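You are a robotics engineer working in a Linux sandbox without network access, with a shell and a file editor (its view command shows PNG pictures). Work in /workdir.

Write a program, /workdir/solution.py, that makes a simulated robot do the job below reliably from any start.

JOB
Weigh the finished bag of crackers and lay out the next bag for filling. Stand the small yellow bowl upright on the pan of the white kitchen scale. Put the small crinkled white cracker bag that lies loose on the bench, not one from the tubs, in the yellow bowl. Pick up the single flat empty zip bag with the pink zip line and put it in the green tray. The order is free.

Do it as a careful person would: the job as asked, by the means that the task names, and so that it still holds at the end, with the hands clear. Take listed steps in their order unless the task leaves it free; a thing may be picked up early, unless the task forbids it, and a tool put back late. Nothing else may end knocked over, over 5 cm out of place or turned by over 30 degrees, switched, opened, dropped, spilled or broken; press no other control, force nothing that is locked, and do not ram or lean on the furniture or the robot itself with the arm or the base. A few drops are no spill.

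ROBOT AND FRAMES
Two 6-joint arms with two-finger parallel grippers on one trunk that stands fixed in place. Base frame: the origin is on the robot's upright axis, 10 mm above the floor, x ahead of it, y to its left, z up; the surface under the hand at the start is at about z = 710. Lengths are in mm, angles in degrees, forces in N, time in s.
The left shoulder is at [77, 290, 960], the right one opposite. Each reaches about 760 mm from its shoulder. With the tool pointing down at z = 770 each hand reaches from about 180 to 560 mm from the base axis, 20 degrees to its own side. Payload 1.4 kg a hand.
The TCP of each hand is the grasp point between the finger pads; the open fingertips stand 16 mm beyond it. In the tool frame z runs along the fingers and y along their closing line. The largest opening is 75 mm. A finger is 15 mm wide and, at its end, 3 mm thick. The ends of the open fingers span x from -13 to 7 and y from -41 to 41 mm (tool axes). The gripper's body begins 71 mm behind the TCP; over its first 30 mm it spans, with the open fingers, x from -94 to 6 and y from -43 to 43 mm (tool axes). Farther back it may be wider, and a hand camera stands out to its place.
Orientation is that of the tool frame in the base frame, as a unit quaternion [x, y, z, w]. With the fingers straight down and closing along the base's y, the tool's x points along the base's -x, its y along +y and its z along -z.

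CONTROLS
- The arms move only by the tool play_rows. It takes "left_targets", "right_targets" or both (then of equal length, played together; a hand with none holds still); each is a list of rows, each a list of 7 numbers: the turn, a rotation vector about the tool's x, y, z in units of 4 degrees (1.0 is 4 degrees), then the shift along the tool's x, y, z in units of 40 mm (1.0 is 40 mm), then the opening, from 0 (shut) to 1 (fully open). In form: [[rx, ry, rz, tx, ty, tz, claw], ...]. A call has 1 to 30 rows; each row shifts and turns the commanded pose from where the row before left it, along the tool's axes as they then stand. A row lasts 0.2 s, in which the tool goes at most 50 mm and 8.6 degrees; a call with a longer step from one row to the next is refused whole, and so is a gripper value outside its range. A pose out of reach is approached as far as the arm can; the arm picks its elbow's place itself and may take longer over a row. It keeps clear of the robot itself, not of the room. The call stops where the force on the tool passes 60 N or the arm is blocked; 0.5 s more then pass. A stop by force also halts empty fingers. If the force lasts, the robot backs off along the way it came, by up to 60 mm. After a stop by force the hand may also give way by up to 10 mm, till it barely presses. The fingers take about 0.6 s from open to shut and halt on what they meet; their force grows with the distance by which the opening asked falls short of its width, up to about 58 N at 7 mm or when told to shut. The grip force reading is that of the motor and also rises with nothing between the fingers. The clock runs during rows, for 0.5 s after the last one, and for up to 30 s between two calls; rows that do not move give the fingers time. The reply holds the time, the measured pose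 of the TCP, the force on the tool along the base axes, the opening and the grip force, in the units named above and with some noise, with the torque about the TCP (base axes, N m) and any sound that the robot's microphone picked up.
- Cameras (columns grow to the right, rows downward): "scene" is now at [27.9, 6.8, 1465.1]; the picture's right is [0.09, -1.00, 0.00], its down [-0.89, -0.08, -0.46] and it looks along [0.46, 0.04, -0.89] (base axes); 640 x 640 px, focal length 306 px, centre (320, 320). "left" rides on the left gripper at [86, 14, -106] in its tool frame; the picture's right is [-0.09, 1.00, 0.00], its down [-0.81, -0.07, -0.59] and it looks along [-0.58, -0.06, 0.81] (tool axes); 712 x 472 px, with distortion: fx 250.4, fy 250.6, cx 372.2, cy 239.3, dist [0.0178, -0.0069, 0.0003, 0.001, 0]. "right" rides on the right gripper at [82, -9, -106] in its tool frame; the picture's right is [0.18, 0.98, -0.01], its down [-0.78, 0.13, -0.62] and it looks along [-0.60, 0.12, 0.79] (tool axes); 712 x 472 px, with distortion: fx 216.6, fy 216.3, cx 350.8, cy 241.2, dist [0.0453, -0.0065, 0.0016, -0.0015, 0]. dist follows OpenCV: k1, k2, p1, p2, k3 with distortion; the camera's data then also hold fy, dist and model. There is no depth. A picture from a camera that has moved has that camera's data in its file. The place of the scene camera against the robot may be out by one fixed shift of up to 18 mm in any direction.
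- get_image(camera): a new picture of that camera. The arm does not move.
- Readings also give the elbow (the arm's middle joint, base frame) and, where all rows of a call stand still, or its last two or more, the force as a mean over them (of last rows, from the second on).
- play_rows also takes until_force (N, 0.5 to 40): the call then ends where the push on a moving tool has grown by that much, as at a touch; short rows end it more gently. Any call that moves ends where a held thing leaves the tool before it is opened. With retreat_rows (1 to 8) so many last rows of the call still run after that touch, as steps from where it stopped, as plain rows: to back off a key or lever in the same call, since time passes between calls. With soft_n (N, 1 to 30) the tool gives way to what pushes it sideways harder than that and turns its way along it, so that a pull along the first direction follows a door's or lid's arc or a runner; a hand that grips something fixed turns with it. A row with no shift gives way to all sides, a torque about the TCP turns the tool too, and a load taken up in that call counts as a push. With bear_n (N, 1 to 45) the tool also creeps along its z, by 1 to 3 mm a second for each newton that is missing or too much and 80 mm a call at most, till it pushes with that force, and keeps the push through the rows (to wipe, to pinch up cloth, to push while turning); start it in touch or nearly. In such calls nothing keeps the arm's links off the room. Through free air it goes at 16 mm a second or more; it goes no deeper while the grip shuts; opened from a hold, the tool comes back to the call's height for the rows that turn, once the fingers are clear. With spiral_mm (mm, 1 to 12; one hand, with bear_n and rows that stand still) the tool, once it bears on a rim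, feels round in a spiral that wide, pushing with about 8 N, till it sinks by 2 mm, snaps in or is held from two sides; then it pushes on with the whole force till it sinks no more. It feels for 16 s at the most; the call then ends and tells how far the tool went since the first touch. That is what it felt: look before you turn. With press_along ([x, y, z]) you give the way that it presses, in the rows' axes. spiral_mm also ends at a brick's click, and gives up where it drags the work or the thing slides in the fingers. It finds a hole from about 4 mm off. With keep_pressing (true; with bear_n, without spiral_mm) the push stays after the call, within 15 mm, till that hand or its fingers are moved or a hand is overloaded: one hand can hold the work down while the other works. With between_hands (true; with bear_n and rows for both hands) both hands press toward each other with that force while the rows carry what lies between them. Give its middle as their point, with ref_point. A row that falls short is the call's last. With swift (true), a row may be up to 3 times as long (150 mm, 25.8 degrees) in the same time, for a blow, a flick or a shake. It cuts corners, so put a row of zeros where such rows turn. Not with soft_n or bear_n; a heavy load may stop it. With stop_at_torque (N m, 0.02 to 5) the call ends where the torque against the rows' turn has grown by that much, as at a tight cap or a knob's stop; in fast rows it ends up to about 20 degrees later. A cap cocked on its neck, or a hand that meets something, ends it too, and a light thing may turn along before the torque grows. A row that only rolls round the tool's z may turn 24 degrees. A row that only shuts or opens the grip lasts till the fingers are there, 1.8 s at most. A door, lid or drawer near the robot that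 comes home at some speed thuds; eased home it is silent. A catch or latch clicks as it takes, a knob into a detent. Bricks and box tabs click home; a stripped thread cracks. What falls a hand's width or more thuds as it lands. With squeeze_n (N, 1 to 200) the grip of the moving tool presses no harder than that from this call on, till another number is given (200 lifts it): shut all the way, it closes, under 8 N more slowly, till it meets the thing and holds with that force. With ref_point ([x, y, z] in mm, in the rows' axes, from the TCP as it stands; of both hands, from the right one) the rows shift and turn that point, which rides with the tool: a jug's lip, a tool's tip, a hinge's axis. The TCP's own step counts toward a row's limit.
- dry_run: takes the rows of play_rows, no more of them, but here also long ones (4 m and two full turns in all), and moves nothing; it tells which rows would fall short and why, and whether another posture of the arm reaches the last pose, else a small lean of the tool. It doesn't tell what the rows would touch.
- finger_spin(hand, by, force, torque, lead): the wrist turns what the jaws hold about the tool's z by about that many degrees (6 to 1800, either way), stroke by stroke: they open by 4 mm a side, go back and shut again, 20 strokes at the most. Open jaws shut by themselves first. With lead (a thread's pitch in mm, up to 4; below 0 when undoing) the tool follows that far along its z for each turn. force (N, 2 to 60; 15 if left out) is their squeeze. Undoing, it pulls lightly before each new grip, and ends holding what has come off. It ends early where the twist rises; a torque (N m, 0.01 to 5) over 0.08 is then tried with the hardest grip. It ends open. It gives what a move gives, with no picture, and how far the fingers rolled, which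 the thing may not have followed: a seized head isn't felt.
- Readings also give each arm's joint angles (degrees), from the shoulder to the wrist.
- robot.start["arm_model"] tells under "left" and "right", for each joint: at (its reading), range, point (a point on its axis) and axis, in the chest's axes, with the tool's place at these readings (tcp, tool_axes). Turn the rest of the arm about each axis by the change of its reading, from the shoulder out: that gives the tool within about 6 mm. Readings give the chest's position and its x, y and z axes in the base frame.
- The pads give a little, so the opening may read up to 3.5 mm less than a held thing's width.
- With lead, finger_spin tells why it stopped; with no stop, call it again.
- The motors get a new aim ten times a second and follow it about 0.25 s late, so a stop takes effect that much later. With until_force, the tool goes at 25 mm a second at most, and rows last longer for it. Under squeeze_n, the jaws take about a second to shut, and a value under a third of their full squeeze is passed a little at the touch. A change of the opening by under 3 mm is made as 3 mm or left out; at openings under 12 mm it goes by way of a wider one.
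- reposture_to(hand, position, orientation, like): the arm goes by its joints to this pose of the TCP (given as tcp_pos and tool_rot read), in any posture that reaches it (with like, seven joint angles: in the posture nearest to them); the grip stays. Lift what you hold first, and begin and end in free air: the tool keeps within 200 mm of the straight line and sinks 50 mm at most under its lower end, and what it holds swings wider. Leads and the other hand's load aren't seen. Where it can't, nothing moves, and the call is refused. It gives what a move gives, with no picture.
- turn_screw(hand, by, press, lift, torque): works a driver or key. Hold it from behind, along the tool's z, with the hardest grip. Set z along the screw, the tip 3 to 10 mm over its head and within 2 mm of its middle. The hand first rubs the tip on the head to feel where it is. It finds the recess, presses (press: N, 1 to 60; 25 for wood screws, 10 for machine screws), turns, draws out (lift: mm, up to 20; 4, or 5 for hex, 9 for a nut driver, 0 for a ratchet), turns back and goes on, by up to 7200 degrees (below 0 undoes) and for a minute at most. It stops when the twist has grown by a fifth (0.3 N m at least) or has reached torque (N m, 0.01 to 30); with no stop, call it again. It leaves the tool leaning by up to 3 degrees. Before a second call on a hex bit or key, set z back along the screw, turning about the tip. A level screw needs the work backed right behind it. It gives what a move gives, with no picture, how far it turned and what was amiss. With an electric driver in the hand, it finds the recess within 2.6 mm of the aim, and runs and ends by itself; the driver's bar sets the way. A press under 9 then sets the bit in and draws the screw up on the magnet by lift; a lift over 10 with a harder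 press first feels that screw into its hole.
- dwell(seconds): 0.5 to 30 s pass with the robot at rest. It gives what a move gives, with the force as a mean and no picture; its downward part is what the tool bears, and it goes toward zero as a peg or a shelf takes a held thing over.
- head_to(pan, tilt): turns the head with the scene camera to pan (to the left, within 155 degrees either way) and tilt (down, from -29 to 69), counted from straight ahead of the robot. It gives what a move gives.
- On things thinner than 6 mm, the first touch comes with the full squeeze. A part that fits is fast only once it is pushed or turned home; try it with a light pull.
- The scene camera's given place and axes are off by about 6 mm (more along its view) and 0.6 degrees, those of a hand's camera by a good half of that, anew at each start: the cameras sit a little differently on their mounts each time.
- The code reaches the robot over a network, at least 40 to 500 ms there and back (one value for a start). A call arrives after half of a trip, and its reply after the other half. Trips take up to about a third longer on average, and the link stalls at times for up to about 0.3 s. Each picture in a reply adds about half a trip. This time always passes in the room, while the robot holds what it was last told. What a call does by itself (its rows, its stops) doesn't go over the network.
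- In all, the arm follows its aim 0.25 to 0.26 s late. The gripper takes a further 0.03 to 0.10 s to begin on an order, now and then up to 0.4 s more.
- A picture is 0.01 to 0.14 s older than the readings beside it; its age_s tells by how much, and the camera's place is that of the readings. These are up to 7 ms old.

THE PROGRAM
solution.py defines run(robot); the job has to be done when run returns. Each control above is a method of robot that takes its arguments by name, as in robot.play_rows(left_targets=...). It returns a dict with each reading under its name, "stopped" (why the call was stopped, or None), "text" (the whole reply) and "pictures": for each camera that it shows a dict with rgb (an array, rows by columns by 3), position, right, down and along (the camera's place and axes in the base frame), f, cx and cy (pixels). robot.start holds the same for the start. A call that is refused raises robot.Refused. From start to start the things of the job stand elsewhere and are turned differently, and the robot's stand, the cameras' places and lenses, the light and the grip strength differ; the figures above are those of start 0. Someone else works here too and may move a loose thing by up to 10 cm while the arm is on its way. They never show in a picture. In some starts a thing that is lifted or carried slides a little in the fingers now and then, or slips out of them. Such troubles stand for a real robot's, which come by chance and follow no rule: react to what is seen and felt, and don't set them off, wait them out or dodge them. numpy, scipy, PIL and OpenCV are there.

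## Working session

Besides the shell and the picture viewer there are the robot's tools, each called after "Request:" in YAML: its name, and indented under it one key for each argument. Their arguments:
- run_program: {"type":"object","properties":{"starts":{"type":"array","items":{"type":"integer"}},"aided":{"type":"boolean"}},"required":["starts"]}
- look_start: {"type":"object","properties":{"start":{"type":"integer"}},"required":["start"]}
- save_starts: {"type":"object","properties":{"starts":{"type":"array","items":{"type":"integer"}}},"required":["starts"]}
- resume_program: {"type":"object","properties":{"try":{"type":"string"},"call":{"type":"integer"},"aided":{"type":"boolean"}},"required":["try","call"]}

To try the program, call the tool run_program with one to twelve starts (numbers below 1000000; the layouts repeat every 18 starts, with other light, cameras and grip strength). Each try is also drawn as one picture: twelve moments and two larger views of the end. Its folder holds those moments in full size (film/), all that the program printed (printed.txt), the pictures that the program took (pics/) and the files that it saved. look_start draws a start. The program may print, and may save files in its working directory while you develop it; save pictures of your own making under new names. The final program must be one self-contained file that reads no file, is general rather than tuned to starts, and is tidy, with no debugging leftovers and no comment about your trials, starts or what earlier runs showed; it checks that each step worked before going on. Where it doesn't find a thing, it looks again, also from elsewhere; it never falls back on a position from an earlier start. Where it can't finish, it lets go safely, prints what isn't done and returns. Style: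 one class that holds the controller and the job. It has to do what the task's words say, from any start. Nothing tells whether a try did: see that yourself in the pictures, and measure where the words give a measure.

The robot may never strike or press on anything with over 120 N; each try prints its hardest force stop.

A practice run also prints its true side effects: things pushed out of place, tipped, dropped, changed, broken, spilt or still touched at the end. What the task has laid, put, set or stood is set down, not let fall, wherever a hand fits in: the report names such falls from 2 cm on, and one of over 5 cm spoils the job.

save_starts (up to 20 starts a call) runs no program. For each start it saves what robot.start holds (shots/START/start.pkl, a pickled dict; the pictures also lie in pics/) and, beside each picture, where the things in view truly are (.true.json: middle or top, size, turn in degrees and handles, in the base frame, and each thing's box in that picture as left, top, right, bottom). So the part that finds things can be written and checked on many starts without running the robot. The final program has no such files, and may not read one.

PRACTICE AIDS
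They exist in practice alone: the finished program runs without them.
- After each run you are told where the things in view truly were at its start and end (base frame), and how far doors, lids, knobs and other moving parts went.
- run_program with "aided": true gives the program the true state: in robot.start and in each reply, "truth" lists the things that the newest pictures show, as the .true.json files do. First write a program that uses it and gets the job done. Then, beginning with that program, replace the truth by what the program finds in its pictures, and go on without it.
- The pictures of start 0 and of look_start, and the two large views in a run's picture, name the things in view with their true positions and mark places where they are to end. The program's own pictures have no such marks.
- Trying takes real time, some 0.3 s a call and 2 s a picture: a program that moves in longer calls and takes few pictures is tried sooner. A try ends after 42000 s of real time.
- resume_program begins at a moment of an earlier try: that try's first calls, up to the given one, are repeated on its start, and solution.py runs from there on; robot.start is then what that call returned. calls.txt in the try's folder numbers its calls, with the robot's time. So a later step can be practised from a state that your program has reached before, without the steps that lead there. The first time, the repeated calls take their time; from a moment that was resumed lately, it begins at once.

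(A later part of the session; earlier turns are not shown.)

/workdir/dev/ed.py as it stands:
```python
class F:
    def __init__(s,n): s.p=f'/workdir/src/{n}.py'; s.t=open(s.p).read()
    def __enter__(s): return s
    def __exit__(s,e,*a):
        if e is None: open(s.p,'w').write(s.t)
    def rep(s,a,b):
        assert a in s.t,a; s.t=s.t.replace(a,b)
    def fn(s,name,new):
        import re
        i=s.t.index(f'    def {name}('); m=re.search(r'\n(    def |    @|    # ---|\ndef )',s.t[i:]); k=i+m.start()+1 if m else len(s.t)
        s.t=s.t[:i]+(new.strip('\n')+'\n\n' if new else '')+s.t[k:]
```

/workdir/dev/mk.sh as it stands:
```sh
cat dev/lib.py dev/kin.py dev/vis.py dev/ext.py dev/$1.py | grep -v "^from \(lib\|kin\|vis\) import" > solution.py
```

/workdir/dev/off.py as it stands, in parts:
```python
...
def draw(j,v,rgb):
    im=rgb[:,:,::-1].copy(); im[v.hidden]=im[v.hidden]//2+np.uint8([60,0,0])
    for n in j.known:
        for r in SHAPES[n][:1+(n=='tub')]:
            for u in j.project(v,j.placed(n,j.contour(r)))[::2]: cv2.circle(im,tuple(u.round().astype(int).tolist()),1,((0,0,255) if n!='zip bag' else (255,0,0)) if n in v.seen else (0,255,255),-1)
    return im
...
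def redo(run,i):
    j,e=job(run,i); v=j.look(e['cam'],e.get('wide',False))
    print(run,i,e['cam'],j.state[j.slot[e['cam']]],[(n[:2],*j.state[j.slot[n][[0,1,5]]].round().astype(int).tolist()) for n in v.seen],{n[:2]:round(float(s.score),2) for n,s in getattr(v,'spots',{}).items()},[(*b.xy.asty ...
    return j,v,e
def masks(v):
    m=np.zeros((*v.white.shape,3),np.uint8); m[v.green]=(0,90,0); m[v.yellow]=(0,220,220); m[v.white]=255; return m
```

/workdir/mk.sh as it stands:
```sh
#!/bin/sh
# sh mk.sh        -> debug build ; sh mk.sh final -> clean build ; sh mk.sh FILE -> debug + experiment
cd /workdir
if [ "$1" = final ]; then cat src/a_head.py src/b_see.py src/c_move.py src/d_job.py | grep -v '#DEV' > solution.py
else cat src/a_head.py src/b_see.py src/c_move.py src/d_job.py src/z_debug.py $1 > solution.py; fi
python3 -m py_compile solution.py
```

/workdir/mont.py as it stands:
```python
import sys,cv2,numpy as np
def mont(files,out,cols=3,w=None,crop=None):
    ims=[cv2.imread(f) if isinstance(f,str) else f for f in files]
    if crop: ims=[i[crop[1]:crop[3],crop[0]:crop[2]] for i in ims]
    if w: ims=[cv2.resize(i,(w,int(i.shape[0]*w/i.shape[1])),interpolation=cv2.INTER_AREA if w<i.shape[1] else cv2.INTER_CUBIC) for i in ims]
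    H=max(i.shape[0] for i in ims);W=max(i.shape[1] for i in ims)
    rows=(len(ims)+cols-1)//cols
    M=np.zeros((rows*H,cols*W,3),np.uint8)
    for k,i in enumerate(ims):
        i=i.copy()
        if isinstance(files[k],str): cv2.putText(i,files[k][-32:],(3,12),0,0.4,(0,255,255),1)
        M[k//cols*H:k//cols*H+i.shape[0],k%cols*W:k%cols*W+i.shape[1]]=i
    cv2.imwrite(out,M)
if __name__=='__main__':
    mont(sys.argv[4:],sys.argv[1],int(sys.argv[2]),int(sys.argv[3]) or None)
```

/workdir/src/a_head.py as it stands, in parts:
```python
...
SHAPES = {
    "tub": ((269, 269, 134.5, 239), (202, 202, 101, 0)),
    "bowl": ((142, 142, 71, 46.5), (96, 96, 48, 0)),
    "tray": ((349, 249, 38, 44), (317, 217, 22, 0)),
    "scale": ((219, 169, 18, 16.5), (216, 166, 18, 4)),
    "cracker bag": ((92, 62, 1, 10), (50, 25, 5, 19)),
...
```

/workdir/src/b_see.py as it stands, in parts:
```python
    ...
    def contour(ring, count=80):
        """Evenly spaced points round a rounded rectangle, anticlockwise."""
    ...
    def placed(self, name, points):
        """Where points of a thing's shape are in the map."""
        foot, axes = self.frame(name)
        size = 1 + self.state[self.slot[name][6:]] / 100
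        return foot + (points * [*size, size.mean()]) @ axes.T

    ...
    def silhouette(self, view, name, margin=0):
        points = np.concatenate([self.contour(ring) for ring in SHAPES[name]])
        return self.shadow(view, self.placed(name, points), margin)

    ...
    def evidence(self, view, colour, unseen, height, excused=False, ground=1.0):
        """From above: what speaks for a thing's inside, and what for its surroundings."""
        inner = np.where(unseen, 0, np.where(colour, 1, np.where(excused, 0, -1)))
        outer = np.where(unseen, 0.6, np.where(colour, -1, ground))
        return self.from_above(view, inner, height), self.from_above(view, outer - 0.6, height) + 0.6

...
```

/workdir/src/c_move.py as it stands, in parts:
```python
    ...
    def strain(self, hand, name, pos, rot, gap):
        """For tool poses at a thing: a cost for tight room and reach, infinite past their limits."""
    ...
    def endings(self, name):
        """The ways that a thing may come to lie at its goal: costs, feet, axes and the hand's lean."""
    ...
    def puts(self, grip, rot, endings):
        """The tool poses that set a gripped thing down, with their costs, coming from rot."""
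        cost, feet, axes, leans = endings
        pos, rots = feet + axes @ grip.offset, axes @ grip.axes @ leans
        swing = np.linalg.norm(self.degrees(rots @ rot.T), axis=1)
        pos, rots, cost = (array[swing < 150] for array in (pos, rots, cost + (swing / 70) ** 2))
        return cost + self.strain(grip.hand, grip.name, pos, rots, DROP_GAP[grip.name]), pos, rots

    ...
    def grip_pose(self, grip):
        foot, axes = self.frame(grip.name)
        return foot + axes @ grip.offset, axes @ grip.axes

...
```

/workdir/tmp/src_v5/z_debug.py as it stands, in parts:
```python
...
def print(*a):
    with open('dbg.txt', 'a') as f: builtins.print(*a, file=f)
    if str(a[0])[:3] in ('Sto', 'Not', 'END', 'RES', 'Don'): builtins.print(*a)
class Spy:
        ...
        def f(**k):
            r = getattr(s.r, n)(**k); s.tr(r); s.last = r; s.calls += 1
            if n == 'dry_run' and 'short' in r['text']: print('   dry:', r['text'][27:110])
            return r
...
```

```bash
cd /workdir && head -60 runs/052_start7005/dbg.txt | cut -c1-170; grep -E "^(PLAN|Stop)" runs/034_start2019/dbg.txt runs/029_start111/dbg.txt runs/034_start2037/dbg.txt| cut -c1-190
```

```text
  mv l [270. 460. 285.] [-0.  0. -0.] x1 err [-2.4 -0.7  0. ] [0.3 0.  0.2] F[-4. -3. -4.] g74.9
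MOUNT left [ 0.   1.6 -6. ]
  mv r [ 270. -460.  285.] [-0.  0. -0.] x1 err [-4.3  1.9  2.7] [-0.2  0.7 -0.2] F[-2.  3. -0.] g74.9
MOUNT right [-3.  -0.8  2. ]
9 LOOK 0 scene z715 e[-0.6  0.8 -0.  -0.1 -0.1  0. ] bo(214,87,-90) tu(662,83,-90) sc(505,249,-42) tr(609,-287,-50) cr(421,-20,-75) zi(486,-119,83)
PLAN cracker bag left cost 12.7 off [12.   0.  19.1] ypr [-83.  12.   0.] loc [-8. 12.  0.] {'cr': 4} 9.2s
  mv l [421. -14. 102.] [-83.  12.   0.] x1 err [ 2.4 -0.3  7.5] [-0.6 -0.8  0.4] F[-8.  9.  0.] g74.9
27 LOOK 1 left z729 e[-0.3  7.5 -5.6  4.9  1.4  0.6] cr(421,-35,-75) zi(487,-134,83)
  mv l [424.  -7. 101.] [-82.   8.  -0.] x1 err [-0.4  1.3 -3.3] [ 0.3  0.5 -0.1] F[-3.  4. -0.] g74.9
  mv l [422. -29. 102.] [-83.  12.  -0.] x1 err [ 0.5  2.1 -5. ] [ 0.4  0.4 -0.1] F[-6.  4.  0.] g74.9
33 LOOK 2 left z729 e[-0.   8.2 -7.1  5.2  1.7  0.5] cr(421,-35,-75) zi(486,-133,83)
  mv l [423. -41.  47.] [-83.  12.  -0.] x2 err [-2.4 -0.5 -2.3] [ 0.1  0.1 -0.4] F[ 6. -4.  0.] g74.9
40 LOOK 3 left z729 e[ 1.9  9.8 -7.   5.1  2.2  0.4] cr(420,-35,-75) zi(485,-133,82)
  mv l [424. -46.  19.] [-83.  12.  -0.] x2 err [-0.8  0.7 -0.7] [0.1 0.2 0.2] F[-5.  7.  0.] g74.9
  fingers 44.0 44.1 0.2
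  mv l [423. -46.  47.] [-83.  12.  -0.] x2 err [ 2.  -1.9  1.8] [ 0.  -0.2 -0.1] F[ 8. -7. -3.] g44.1
54 LOOK 4 scene z729 e[-0.6 -9.8  9.4 -0.3 -0.2 -0.3] bo(215,73,-90) tu(661,68,-90) tr(608,-302,-50)
54 LOOK 5 left z729 e[ 1.9  9.7 -7.1  5.1  2.2  0.4]
  mv l [425. -48.  80.] [-83.  12.  -0.] x1 err [-0.5  1.4 -2. ] [ 0.1 -0.1  0. ] F[ 0.  1. -3.] g44.1
Stopped a step: there is no clear way to the bowl
60 LOOK 6 left z729 e[ 1.9  9.7 -7.1  5.1  2.2  0.4]
  mv l [423. -47.  78.] [-83.  12.  -0.] x1 err [ 1.4 -1.3  3. ] [-0.3 -0.2 -0.1] F[ 4. -4. -1.] g44.1
  mv l [425. -48.  21.] [-83.  12.  -0.] x2 err [-1.3 -0.4 -1.6] [-0.2 -0.3  0. ] F[ 1. -2.  1.] g44.1
  fingers 64.0 64.0 0.0
  mv l [422. -38.  63.] [-83.  13.  -1.] x2 err [-1.7  2.7 -3. ] [ 0.9  0.5 -0.1] F[ 6. -7. -3.] g64.0
  mv l [420. -35. 105.] [-83.  12.  -0.] x1 err [ 0.8  0.6 -1.5] [-0.2 -0.1 -0.2] F[ 4. -5. -2.] g64.0
  mv l [270. 460. 271.] [-0.  0. -0.] x1 err [-2.1  1.   2.5] [-0.9 -0.9 -0.1] F[-1. -2. -1.] g64.0
77 LOOK 7 scene z729 e[-0.9 -9.5  9.1 -0.3 -0.3 -0.3] bo(215,73,-89) tu(661,68,-90) sc(506,233,-42) tr(608,-302,-50) cr(421,-38,-76) zi(486,-134,83)
PLAN cracker bag right cost 13.1 off [12.   0.  19.5] ypr [104.  24.  -0.] loc [180.  24.  -0.] {'be': 49, 'tu': 35, 'tr': 14, 'cr': 6} 4.0s
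  mv r [432. -83.  97.] [104.  24.  -0.] x1 err [ 3.2 -3.8  2.7] [-0.1 -0.6 -0.2] F[-6. -3. -1.] g74.9
86 LOOK 8 right z729 e[ 0.  -6.7  0.4 -0.2 -2.4  3.1] bo(215,77,-89) sc(505,237,-42) cr(422,-36,-76) zi(485,-129,83)
  mv r [427. -59.  45.] [104.  24.   0.] x1 err [-0.6 -0.   1.3] [-0.1 -0.1  0.7] F[-4. -3.  1.] g74.9
92 LOOK 9 right z729 e[-0.1 -7.4 -0.1 -0.2 -2.5  3.1] bo(215,77,-88) sc(505,236,-42) cr(422,-37,-76) zi(485,-129,83)
  mv r [425. -49.  19.] [104.  24.   0.] x1 err [ 0.8 -0.1 -0.5] [ 0.1 -0.  -0.1] F[-4. -2.  2.] g74.9
  fingers 44.0 44.1 0.1
  mv r [426. -49.  47.] [103.  24.   0.] x2 err [0.7 1.5 3. ] [ 0.1 -0.1 -0.1] F[ 6.  2. -1.] g44.1
102 LOOK 10 scene z729 e[-0.1 -4.7  8.5 -0.3 -0.2 -0.3] bo(215,77,-89) tu(661,72,-90) sc(505,236,-42)
102 LOOK 11 right z729 e[-0.7 -7.3 -0.7 -0.5 -2.4  3.1] bo(215,77,-89) sc(505,236,-42) zi(485,-129,83)
  mv r [426. -47.  80.] [103.  24.  -0.] x1 err [-0.7 -0.4 -0.8] [-0.1  0.2 -0. ] F[-2. -2. -2.] g44.1
  mv r [325.  12.  83.] [127.  30.  -1.] x1 err [ 4.1 -0.5  1.7] [-0.  -0.8 -0. ] F[ 4.  3. -1.] g44.1
111 LOOK 12 scene z729 e[-0.1 -4.6  8.5 -0.3 -0.2 -0.3] bo(216,77,-89) tu(661,72,-90) sc(505,236,-42)
111 LOOK 13 right z730 e[-0.9 -5.  -1.   0.1 -2.8  3. ] bo(216,77,-89) sc(505,236,-42)
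  mv r [226.  71.  83.] [150.  36.  -0.] x2 err [ 0.1  0.5 -0.7] [-0.2  0.1  0.1] F[-5. -6.  1.] g44.1
120 LOOK 14 scene z730 e[-0.3 -4.8  8.1 -0.3 -0.3 -0.3] tu(661,72,-90) sc(505,236,-42) tr(608,-297,-50)
120 LOOK 15 right z730 e[-8.2 -1.6 -3.8 -0.8 -5.9  2.6] bo(216,77,-89)
  mv r [226.  71.  57.] [150.  36.  -0.] x1 err [-4.1 -0.2  1. ] [-0.2  0.1  0.5] F[-4. -3.  1.] g44.1
  mv r [226.  71.  31.] [150.  36.  -0.] x1 err [1.4 2.9 0.8] [0.4 0.  0.1] F[-2. -2.  1.] g44.1
  fingers 64.0 64.4 0.0
  mv r [251.  61.  68.] [150.  36.   1.] x2 err [-0.3  0.4 -0. ] [0.1 0.3 0.2] F[-1.  1. -3.] g64.4
  mv r [251.  61. 105.] [151.  37.   1.] x1 err [ 0.4  0.4 -0.1] [ 0.  -0.   0.1] F[-1.  0. -3.] g64.4
  mv r [ 270. -460.  270.] [-0.  0. -0.] x1 err [-3.   0.6  0.5] [ 1.2 -1.4  0.2] F[-4.  4. -3.] g64.4
140 LOOK 16 scene z730 e[ 0.2 -4.8  7.4 -0.3 -0.3 -0.3] bo(217,77,-89) tu(660,72,-90) sc(505,236,-42) tr(607,-297,-50) cr(227,73,-40 h9 t0,0) zi(485,-129,83)
PLAN bowl left cost 2.0 off [-42.8  42.8  36. ] ypr [-44.  -0.  30.] loc [45.  0. 30.] {'tr': 50, 'bo': -16, 'cr': 20} 1.9s
  mv l [289. 151. 110.] [-44.  -0.  30.] x1 err [2.7 1.9 0.7] [0.2 0.  0.4] F[-6.  2.  1.] g32.0
147 LOOK 17 left z730 e[-6.2 -2.6  5.9  4.1  2.   0.5] bo(218,78,-88) sc(507,236,-43) cr(213,80,-20 h9 t0,0) zi(485,-130,82)
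  mv l [270. 133.  60.] [-43.  -0.  30.] x1 err [ 2.8 -0.8  0.5] [ 0.  -0.6 -0.5] F[0. 1. 2.] g32.0
152 LOOK 18 left z730 e[-3.6 -0.3  6.3  4.9  2.6  0.5] bo(218,78,-88) cr(212,76,-20 h9 t0,0)
  mv l [260. 122.  36.] [-43.   0.  30.] x1 err [ 0.6 -1.2  1. ] [-0.3 -0.2  0.1] F[-0.  2.  2.] g32.0
  fingers 0 8.6 27.2
  mv l [256. 120.  64.] [-43.  -0.  31.] x2 err [ 3.1 -0.3  1.7] [ 0.2 -0.9 -0.2] F[ 4. -1. -4.] g8.2
runs/034_start2019/dbg.txt:PLAN cracker bag left cost 6.4 off [ 0.   0.  19.5] ypr [-75.  24.   0.] loc [-0. 24. -0.] {'be': 49, 'cr': 6} 2.5s
runs/034_start2019/dbg.txt:Stopped a step: there is no clear way to the bowl
runs/034_start2019/dbg.txt:PLAN cracker bag right cost 8.9 off [12.   0.  19.5] ypr [92. 24. -0.] loc [180.  24.  -0.] {'be': 49, 'bo': 25, 'cr': 6} 3.0s
runs/034_start2019/dbg.txt:PLAN bowl left cost 2.3 off [-42.8  42.8  36. ] ypr [-45.  -0.  31.] loc [45.  0. 30.] {'tr': 58, 'bo': -16, 'cr': 18} 2.2s
runs/034_start2019/dbg.txt:PLAN zip bag SLIDE right cost 2.1 off [15.3  1.9 17.6] ypr [35. 26.  0.] loc [-48.  26.  -0.] {'be': 42, 'tr': 21} 4.5s
runs/034_start2019/dbg.txt:PLAN zip bag right cost 2.9 off [-11.    0.8  17.7] ypr [-11.  20.   0.] loc [-90.  20.  -0.] {'be': 55, 'tr': 48, 'tu': 39} 5.6s
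runs/029_start111/dbg.txt:PLAN cracker bag right cost 12.0 off [ 0.   0.  19.5] ypr [96. 24. -0.] loc [172.  24.  -0.] {'be': 49, 'cr': 4, 'tu': 37, 'tr': 29} 2.7s
runs/029_start111/dbg.txt:PLAN bowl left cost 4.8 off [-31.5  54.6  40. ] ypr [-57.  12.  30.] loc [30. 12. 30.] {'cr': 13, 'bo': -13} 2.4s
runs/029_start111/dbg.txt:PLAN zip bag SLIDE right cost 2.1 off [15.3  1.9 17.6] ypr [34. 26.  0.] loc [-48.  26.  -0.] {'be': 43, 'tr': 22} 6.8s
runs/029_start111/dbg.txt:PLAN zip bag right cost 2.7 off [-11.    0.8  17.7] ypr [-7. 20.  0.] loc [-90.  20.  -0.] {'be': 56, 'tu': 40, 'tr': 46} 3.7s
runs/034_start2037/dbg.txt:PLAN cracker bag left cost 3.2 off [ 0.   0.  19.1] ypr [-75.  12.   0.] loc [-0. 12. -0.] {'cr': 6} 2.1s
runs/034_start2037/dbg.txt:PLAN bowl left cost 4.6 off [-58.4 -15.7  36. ] ypr [-2.  0. 30.] loc [105.   0.  30.] {'tr': 35, 'cr': 8, 'bo': -16, 'sc': 56} 2.9s
runs/034_start2037/dbg.txt:PLAN zip bag SLIDE right cost 2.1 off [15.3  1.9 17.6] ypr [35. 26.  0.] loc [-48.  26.  -0.] {'be': 43, 'tr': 21} 3.1s
runs/034_start2037/dbg.txt:PLAN zip bag right cost 6.2 off [22.   3.1 17.5] ypr [ 9. 28.  0.] loc [-90.  28.  -0.] {'be': 38, 'tr': 18, 'tu': 41} 3.3s
```

```bash
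cd /workdir && cat tmp/m0.txt tmp/m1.txt | awk '{print $10, $1, $2}' | sort | head -6; grep -c '!!' tmp/m?.txt; grep -v '\[\]$' tmp/m?.txt | head; cat > tmp/p2.py <<'E'
import sys; sys.path.insert(0,'dev')
from ed import F
with F('c_move') as f:
    f.fn('cramped','''
    def cramped(self, grip):
        """Whether a grip has no room any more, where the thing and its goal are now."""
        pos, rot = self.grip_pose(grip)
        if not grip.slide and np.isinf(self.puts(grip, rot, self.endings(grip.name))[0]).all():
            return True
        return np.isinf(self.strain(grip.hand, grip.name, pos[None], rot[None], grip.gap)[0])
''')
E
python3 tmp/p2.py; cat > tmp/t1.py <<'E'
exec(open('dev/off.py').read())
for run,i in(('052_start7003',24),('052_start7010',24),('034_start2019',16),('033_start122',3),('034_start2037',32),('034_start2037',35),('052_start7003',13),('052_start7008',22),('052_start7006',29)):
    j,v,e=redo(run,i)
E
python3 tmp/t1.py | cut -c1-260; sh mk.sh
```

```text
0.64/0.37 4 2020
0.64/0.38 11 2027
0.64/0.40 12 2028
0.64/0.45 6 24
0.65/0.38 4 40
0.65/0.39 7 43
tmp/m0.txt:0
tmp/m1.txt:0
052_start7003 24 scene [ 1.3 -0.3 -0.2  0.1  0.1 -0.4] [('bo', 482, 236, -82), ('tu', 656, 35, -90), ('sc', 496, 221, -52), ('cr', 486, 235, -20)] {'bo': 0.86, 'tu': 0.45, 'sc': 0.87, 'tr': 0.38} [(507, 246, -20, 0.82, 0.002), (456, 219, -30, 0.23, 0.002), (53
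052_start7010 24 scene [0.8 3.2 5.8 0.5 0.2 0.1] [('bo', 552, 268, -87), ('tu', 722, 56, -91), ('sc', 563, 254, -42), ('cr', 553, 270, 80)] {'bo': 0.86, 'tu': 0.49, 'sc': 0.85, 'tr': 0.31} [(576, 282, 80, 0.79, 0.003), (522, 261, 80, 0.25, 0.001), (549, 333, 5
034_start2019 16 scene [-4.4 -8.8  3.3  0.2 -0.2 -0.3] [('bo', 222, 79, -88), ('tu', 667, 69, -91), ('sc', 514, 235, -43)] {'bo': 0.45, 'tu': 0.57, 'sc': 0.9, 'tr': 0.37} []
033_start122 3 scene [  9.5  -1.9 -10.8  -0.2   0.4  -0.2] [('bo', 287, 119, -82), ('tu', 636, 31, -90), ('sc', 493, 207, -49)] {'bo': 0.98, 'tu': 0.6, 'sc': 0.9, 'tr': 0.36} []
034_start2037 32 scene [ -4.1 -18.4   0.3   0.3   0.6   0.3] [('bo', 502, 250, -81), ('tu', 666, 73, -90), ('sc', 510, 237, -42), ('tr', 583, -238, -56), ('cr', 520, 266, -60), ('zi', 467, -64, 99)] {'bo': 0.97, 'tu': 0.52, 'sc': 0.81, 'tr': 0.73} [(465, -63, 
034_start2037 35 scene [ -4.2 -18.4   0.3   0.3   0.6   0.2] [('bo', 506, 253, -86), ('tu', 665, 72, -90), ('sc', 510, 237, -42), ('cr', 523, 252, -150)] {'bo': 0.97, 'tu': 0.55, 'sc': 0.81, 'tr': 0.36} [(546, 264, 30, 0.48, 0.004), (531, 291, 40, 0.33, 0.004)
052_start7003 13 left [  2.1 -10.5   6.4  -1.7   4.6   1.4] [('sc', 476, 239, -52)] {'sc': 0.63} [(336, 57, 30, 0.27, 0.005)]
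052_start7008 22 right [-2.  -1.8 -0.6 -3.1  2.5 -0. ] [('sc', 470, 273, -51), ('zi', 498, -129, -94)] {'bo': 0.0, 'sc': 0.45} [(495, -129, -90, 0.85, 0.092)]
052_start7006 29 scene [-0.1 14.3 13.4 -0.2  0.2  0.7] [('bo', 540, 314, -98), ('tu', 718, 151, -89), ('sc', 553, 301, -57), ('tr', 699, -219, -35), ('cr', 547, 314, 130)] {'bo': 0.9, 'tu': 0.56, 'sc': 0.75, 'tr': 0.43} [(570, 327, -50, 0.84, 0.002), (513, 300
```

```bash
cd /workdir && cat > tmp/t1.py <<'E'
exec(open('dev/off.py').read())
j,v,e=redo('052_start7003',13); print(v.spots)
im=draw(j,v,e['pic']['rgb']); m=masks(v); m[v.hidden]//=2
unseen=v.hidden|j.silhouette(v,'tub',3)|j.silhouette(v,'bowl',3)
a,b=j.evidence(v,v.white,unseen,16.5,~v.green)
g=[cv2.resize(cv2.cvtColor(np.uint8((x[50:200,220:370]+1)*127),8),(472,472)) for x in(a,b)]
for p in j.placed('scale',j.contour(SHAPES['scale'][0])):
    for k in g: cv2.circle(k,(int(((p[1]+660)/3-220)*472/150),int(((p[0]-120)/3-50)*472/150)),1,(0,0,255),-1)
cv2.imwrite('tmp/a.png',np.vstack([np.hstack([im,m]),np.hstack(g+[np.zeros((472,480,3),np.uint8)])]))
E
python3 tmp/t1.py | cut -c1-260; grep -n "LOOK 1[0-9]" runs/052_start7003/dbg.txt | cut -c1-160
```

```text
052_start7003 13 left [  2.1 -10.5   6.4  -1.7   4.6   1.4] [('sc', 476, 239, -52)] {'sc': 0.63} [(336, 57, 30, 0.27, 0.005)]
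{'scale': namespace(score=np.float32(0.6273378), weight=np.float64(0.9829200283879946), xy=array([492., 222.]), yaw=-46)}
32:76 LOOK 10 left z725 e[  0.7 -12.6   7.4  -1.5   4.4   2.3] bo(332,120,-84) sc(494,216,-52) cr(336,118,-60 h9 t0,0)
34:80 LOOK 11 left z725 e[  1.8 -10.3   6.5  -1.5   4.3   1.5] bo(332,120,-85) sc(495,216,-52) cr(332,115,-60 h9 t0,0)
38:89 LOOK 12 scene z725 e[ 1.2 -2.9  3.5 -0.1  0.2 -0.3] tu(656,32,-90) tr(580,-343,-49) cr(332,121,-60 h38 t0,0) zi(468,-156,78)
39:89 LOOK 13 left z725 e[  2.1 -10.5   6.4  -1.7   4.6   1.4] sc(476,239,-52)
43:97 LOOK 14 scene z725 e[ 1.2 -3.1  3.3 -0.   0.2 -0.3] tu(655,32,-90) sc(495,217,-52) tr(580,-342,-49) zi(468,-156,78)
44:97 LOOK 15 left z725 e[  2.6 -13.3   7.4  -2.3   4.3   1.3] sc(495,217,-52)
47:103 LOOK 16 scene z725 e[ 1.  -3.5  3.2 -0.   0.1 -0.3] tu(656,32,-90) sc(495,217,-52) tr(580,-342,-49) zi(468,-156,78)
48:103 LOOK 17 left z725 e[  0.6 -15.5   6.   -3.6   3.8   0.6] sc(495,217,-52) zi(468,-156,78)
56:118 LOOK 18 scene z725 e[ 0.4 -4.   3.3  0.   0.1 -0.3] bo(481,232,-86 h18 t0,0) tu(656,32,-90) sc(495,217,-52) tr(580,-342,-49) cr(486,232,-20 h27 t0,0) zi(
59:127 LOOK 19 right z721 e[-1.2 -5.8  5.6  0.1 -2.8  2.6] zi(469,-152,78)
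```

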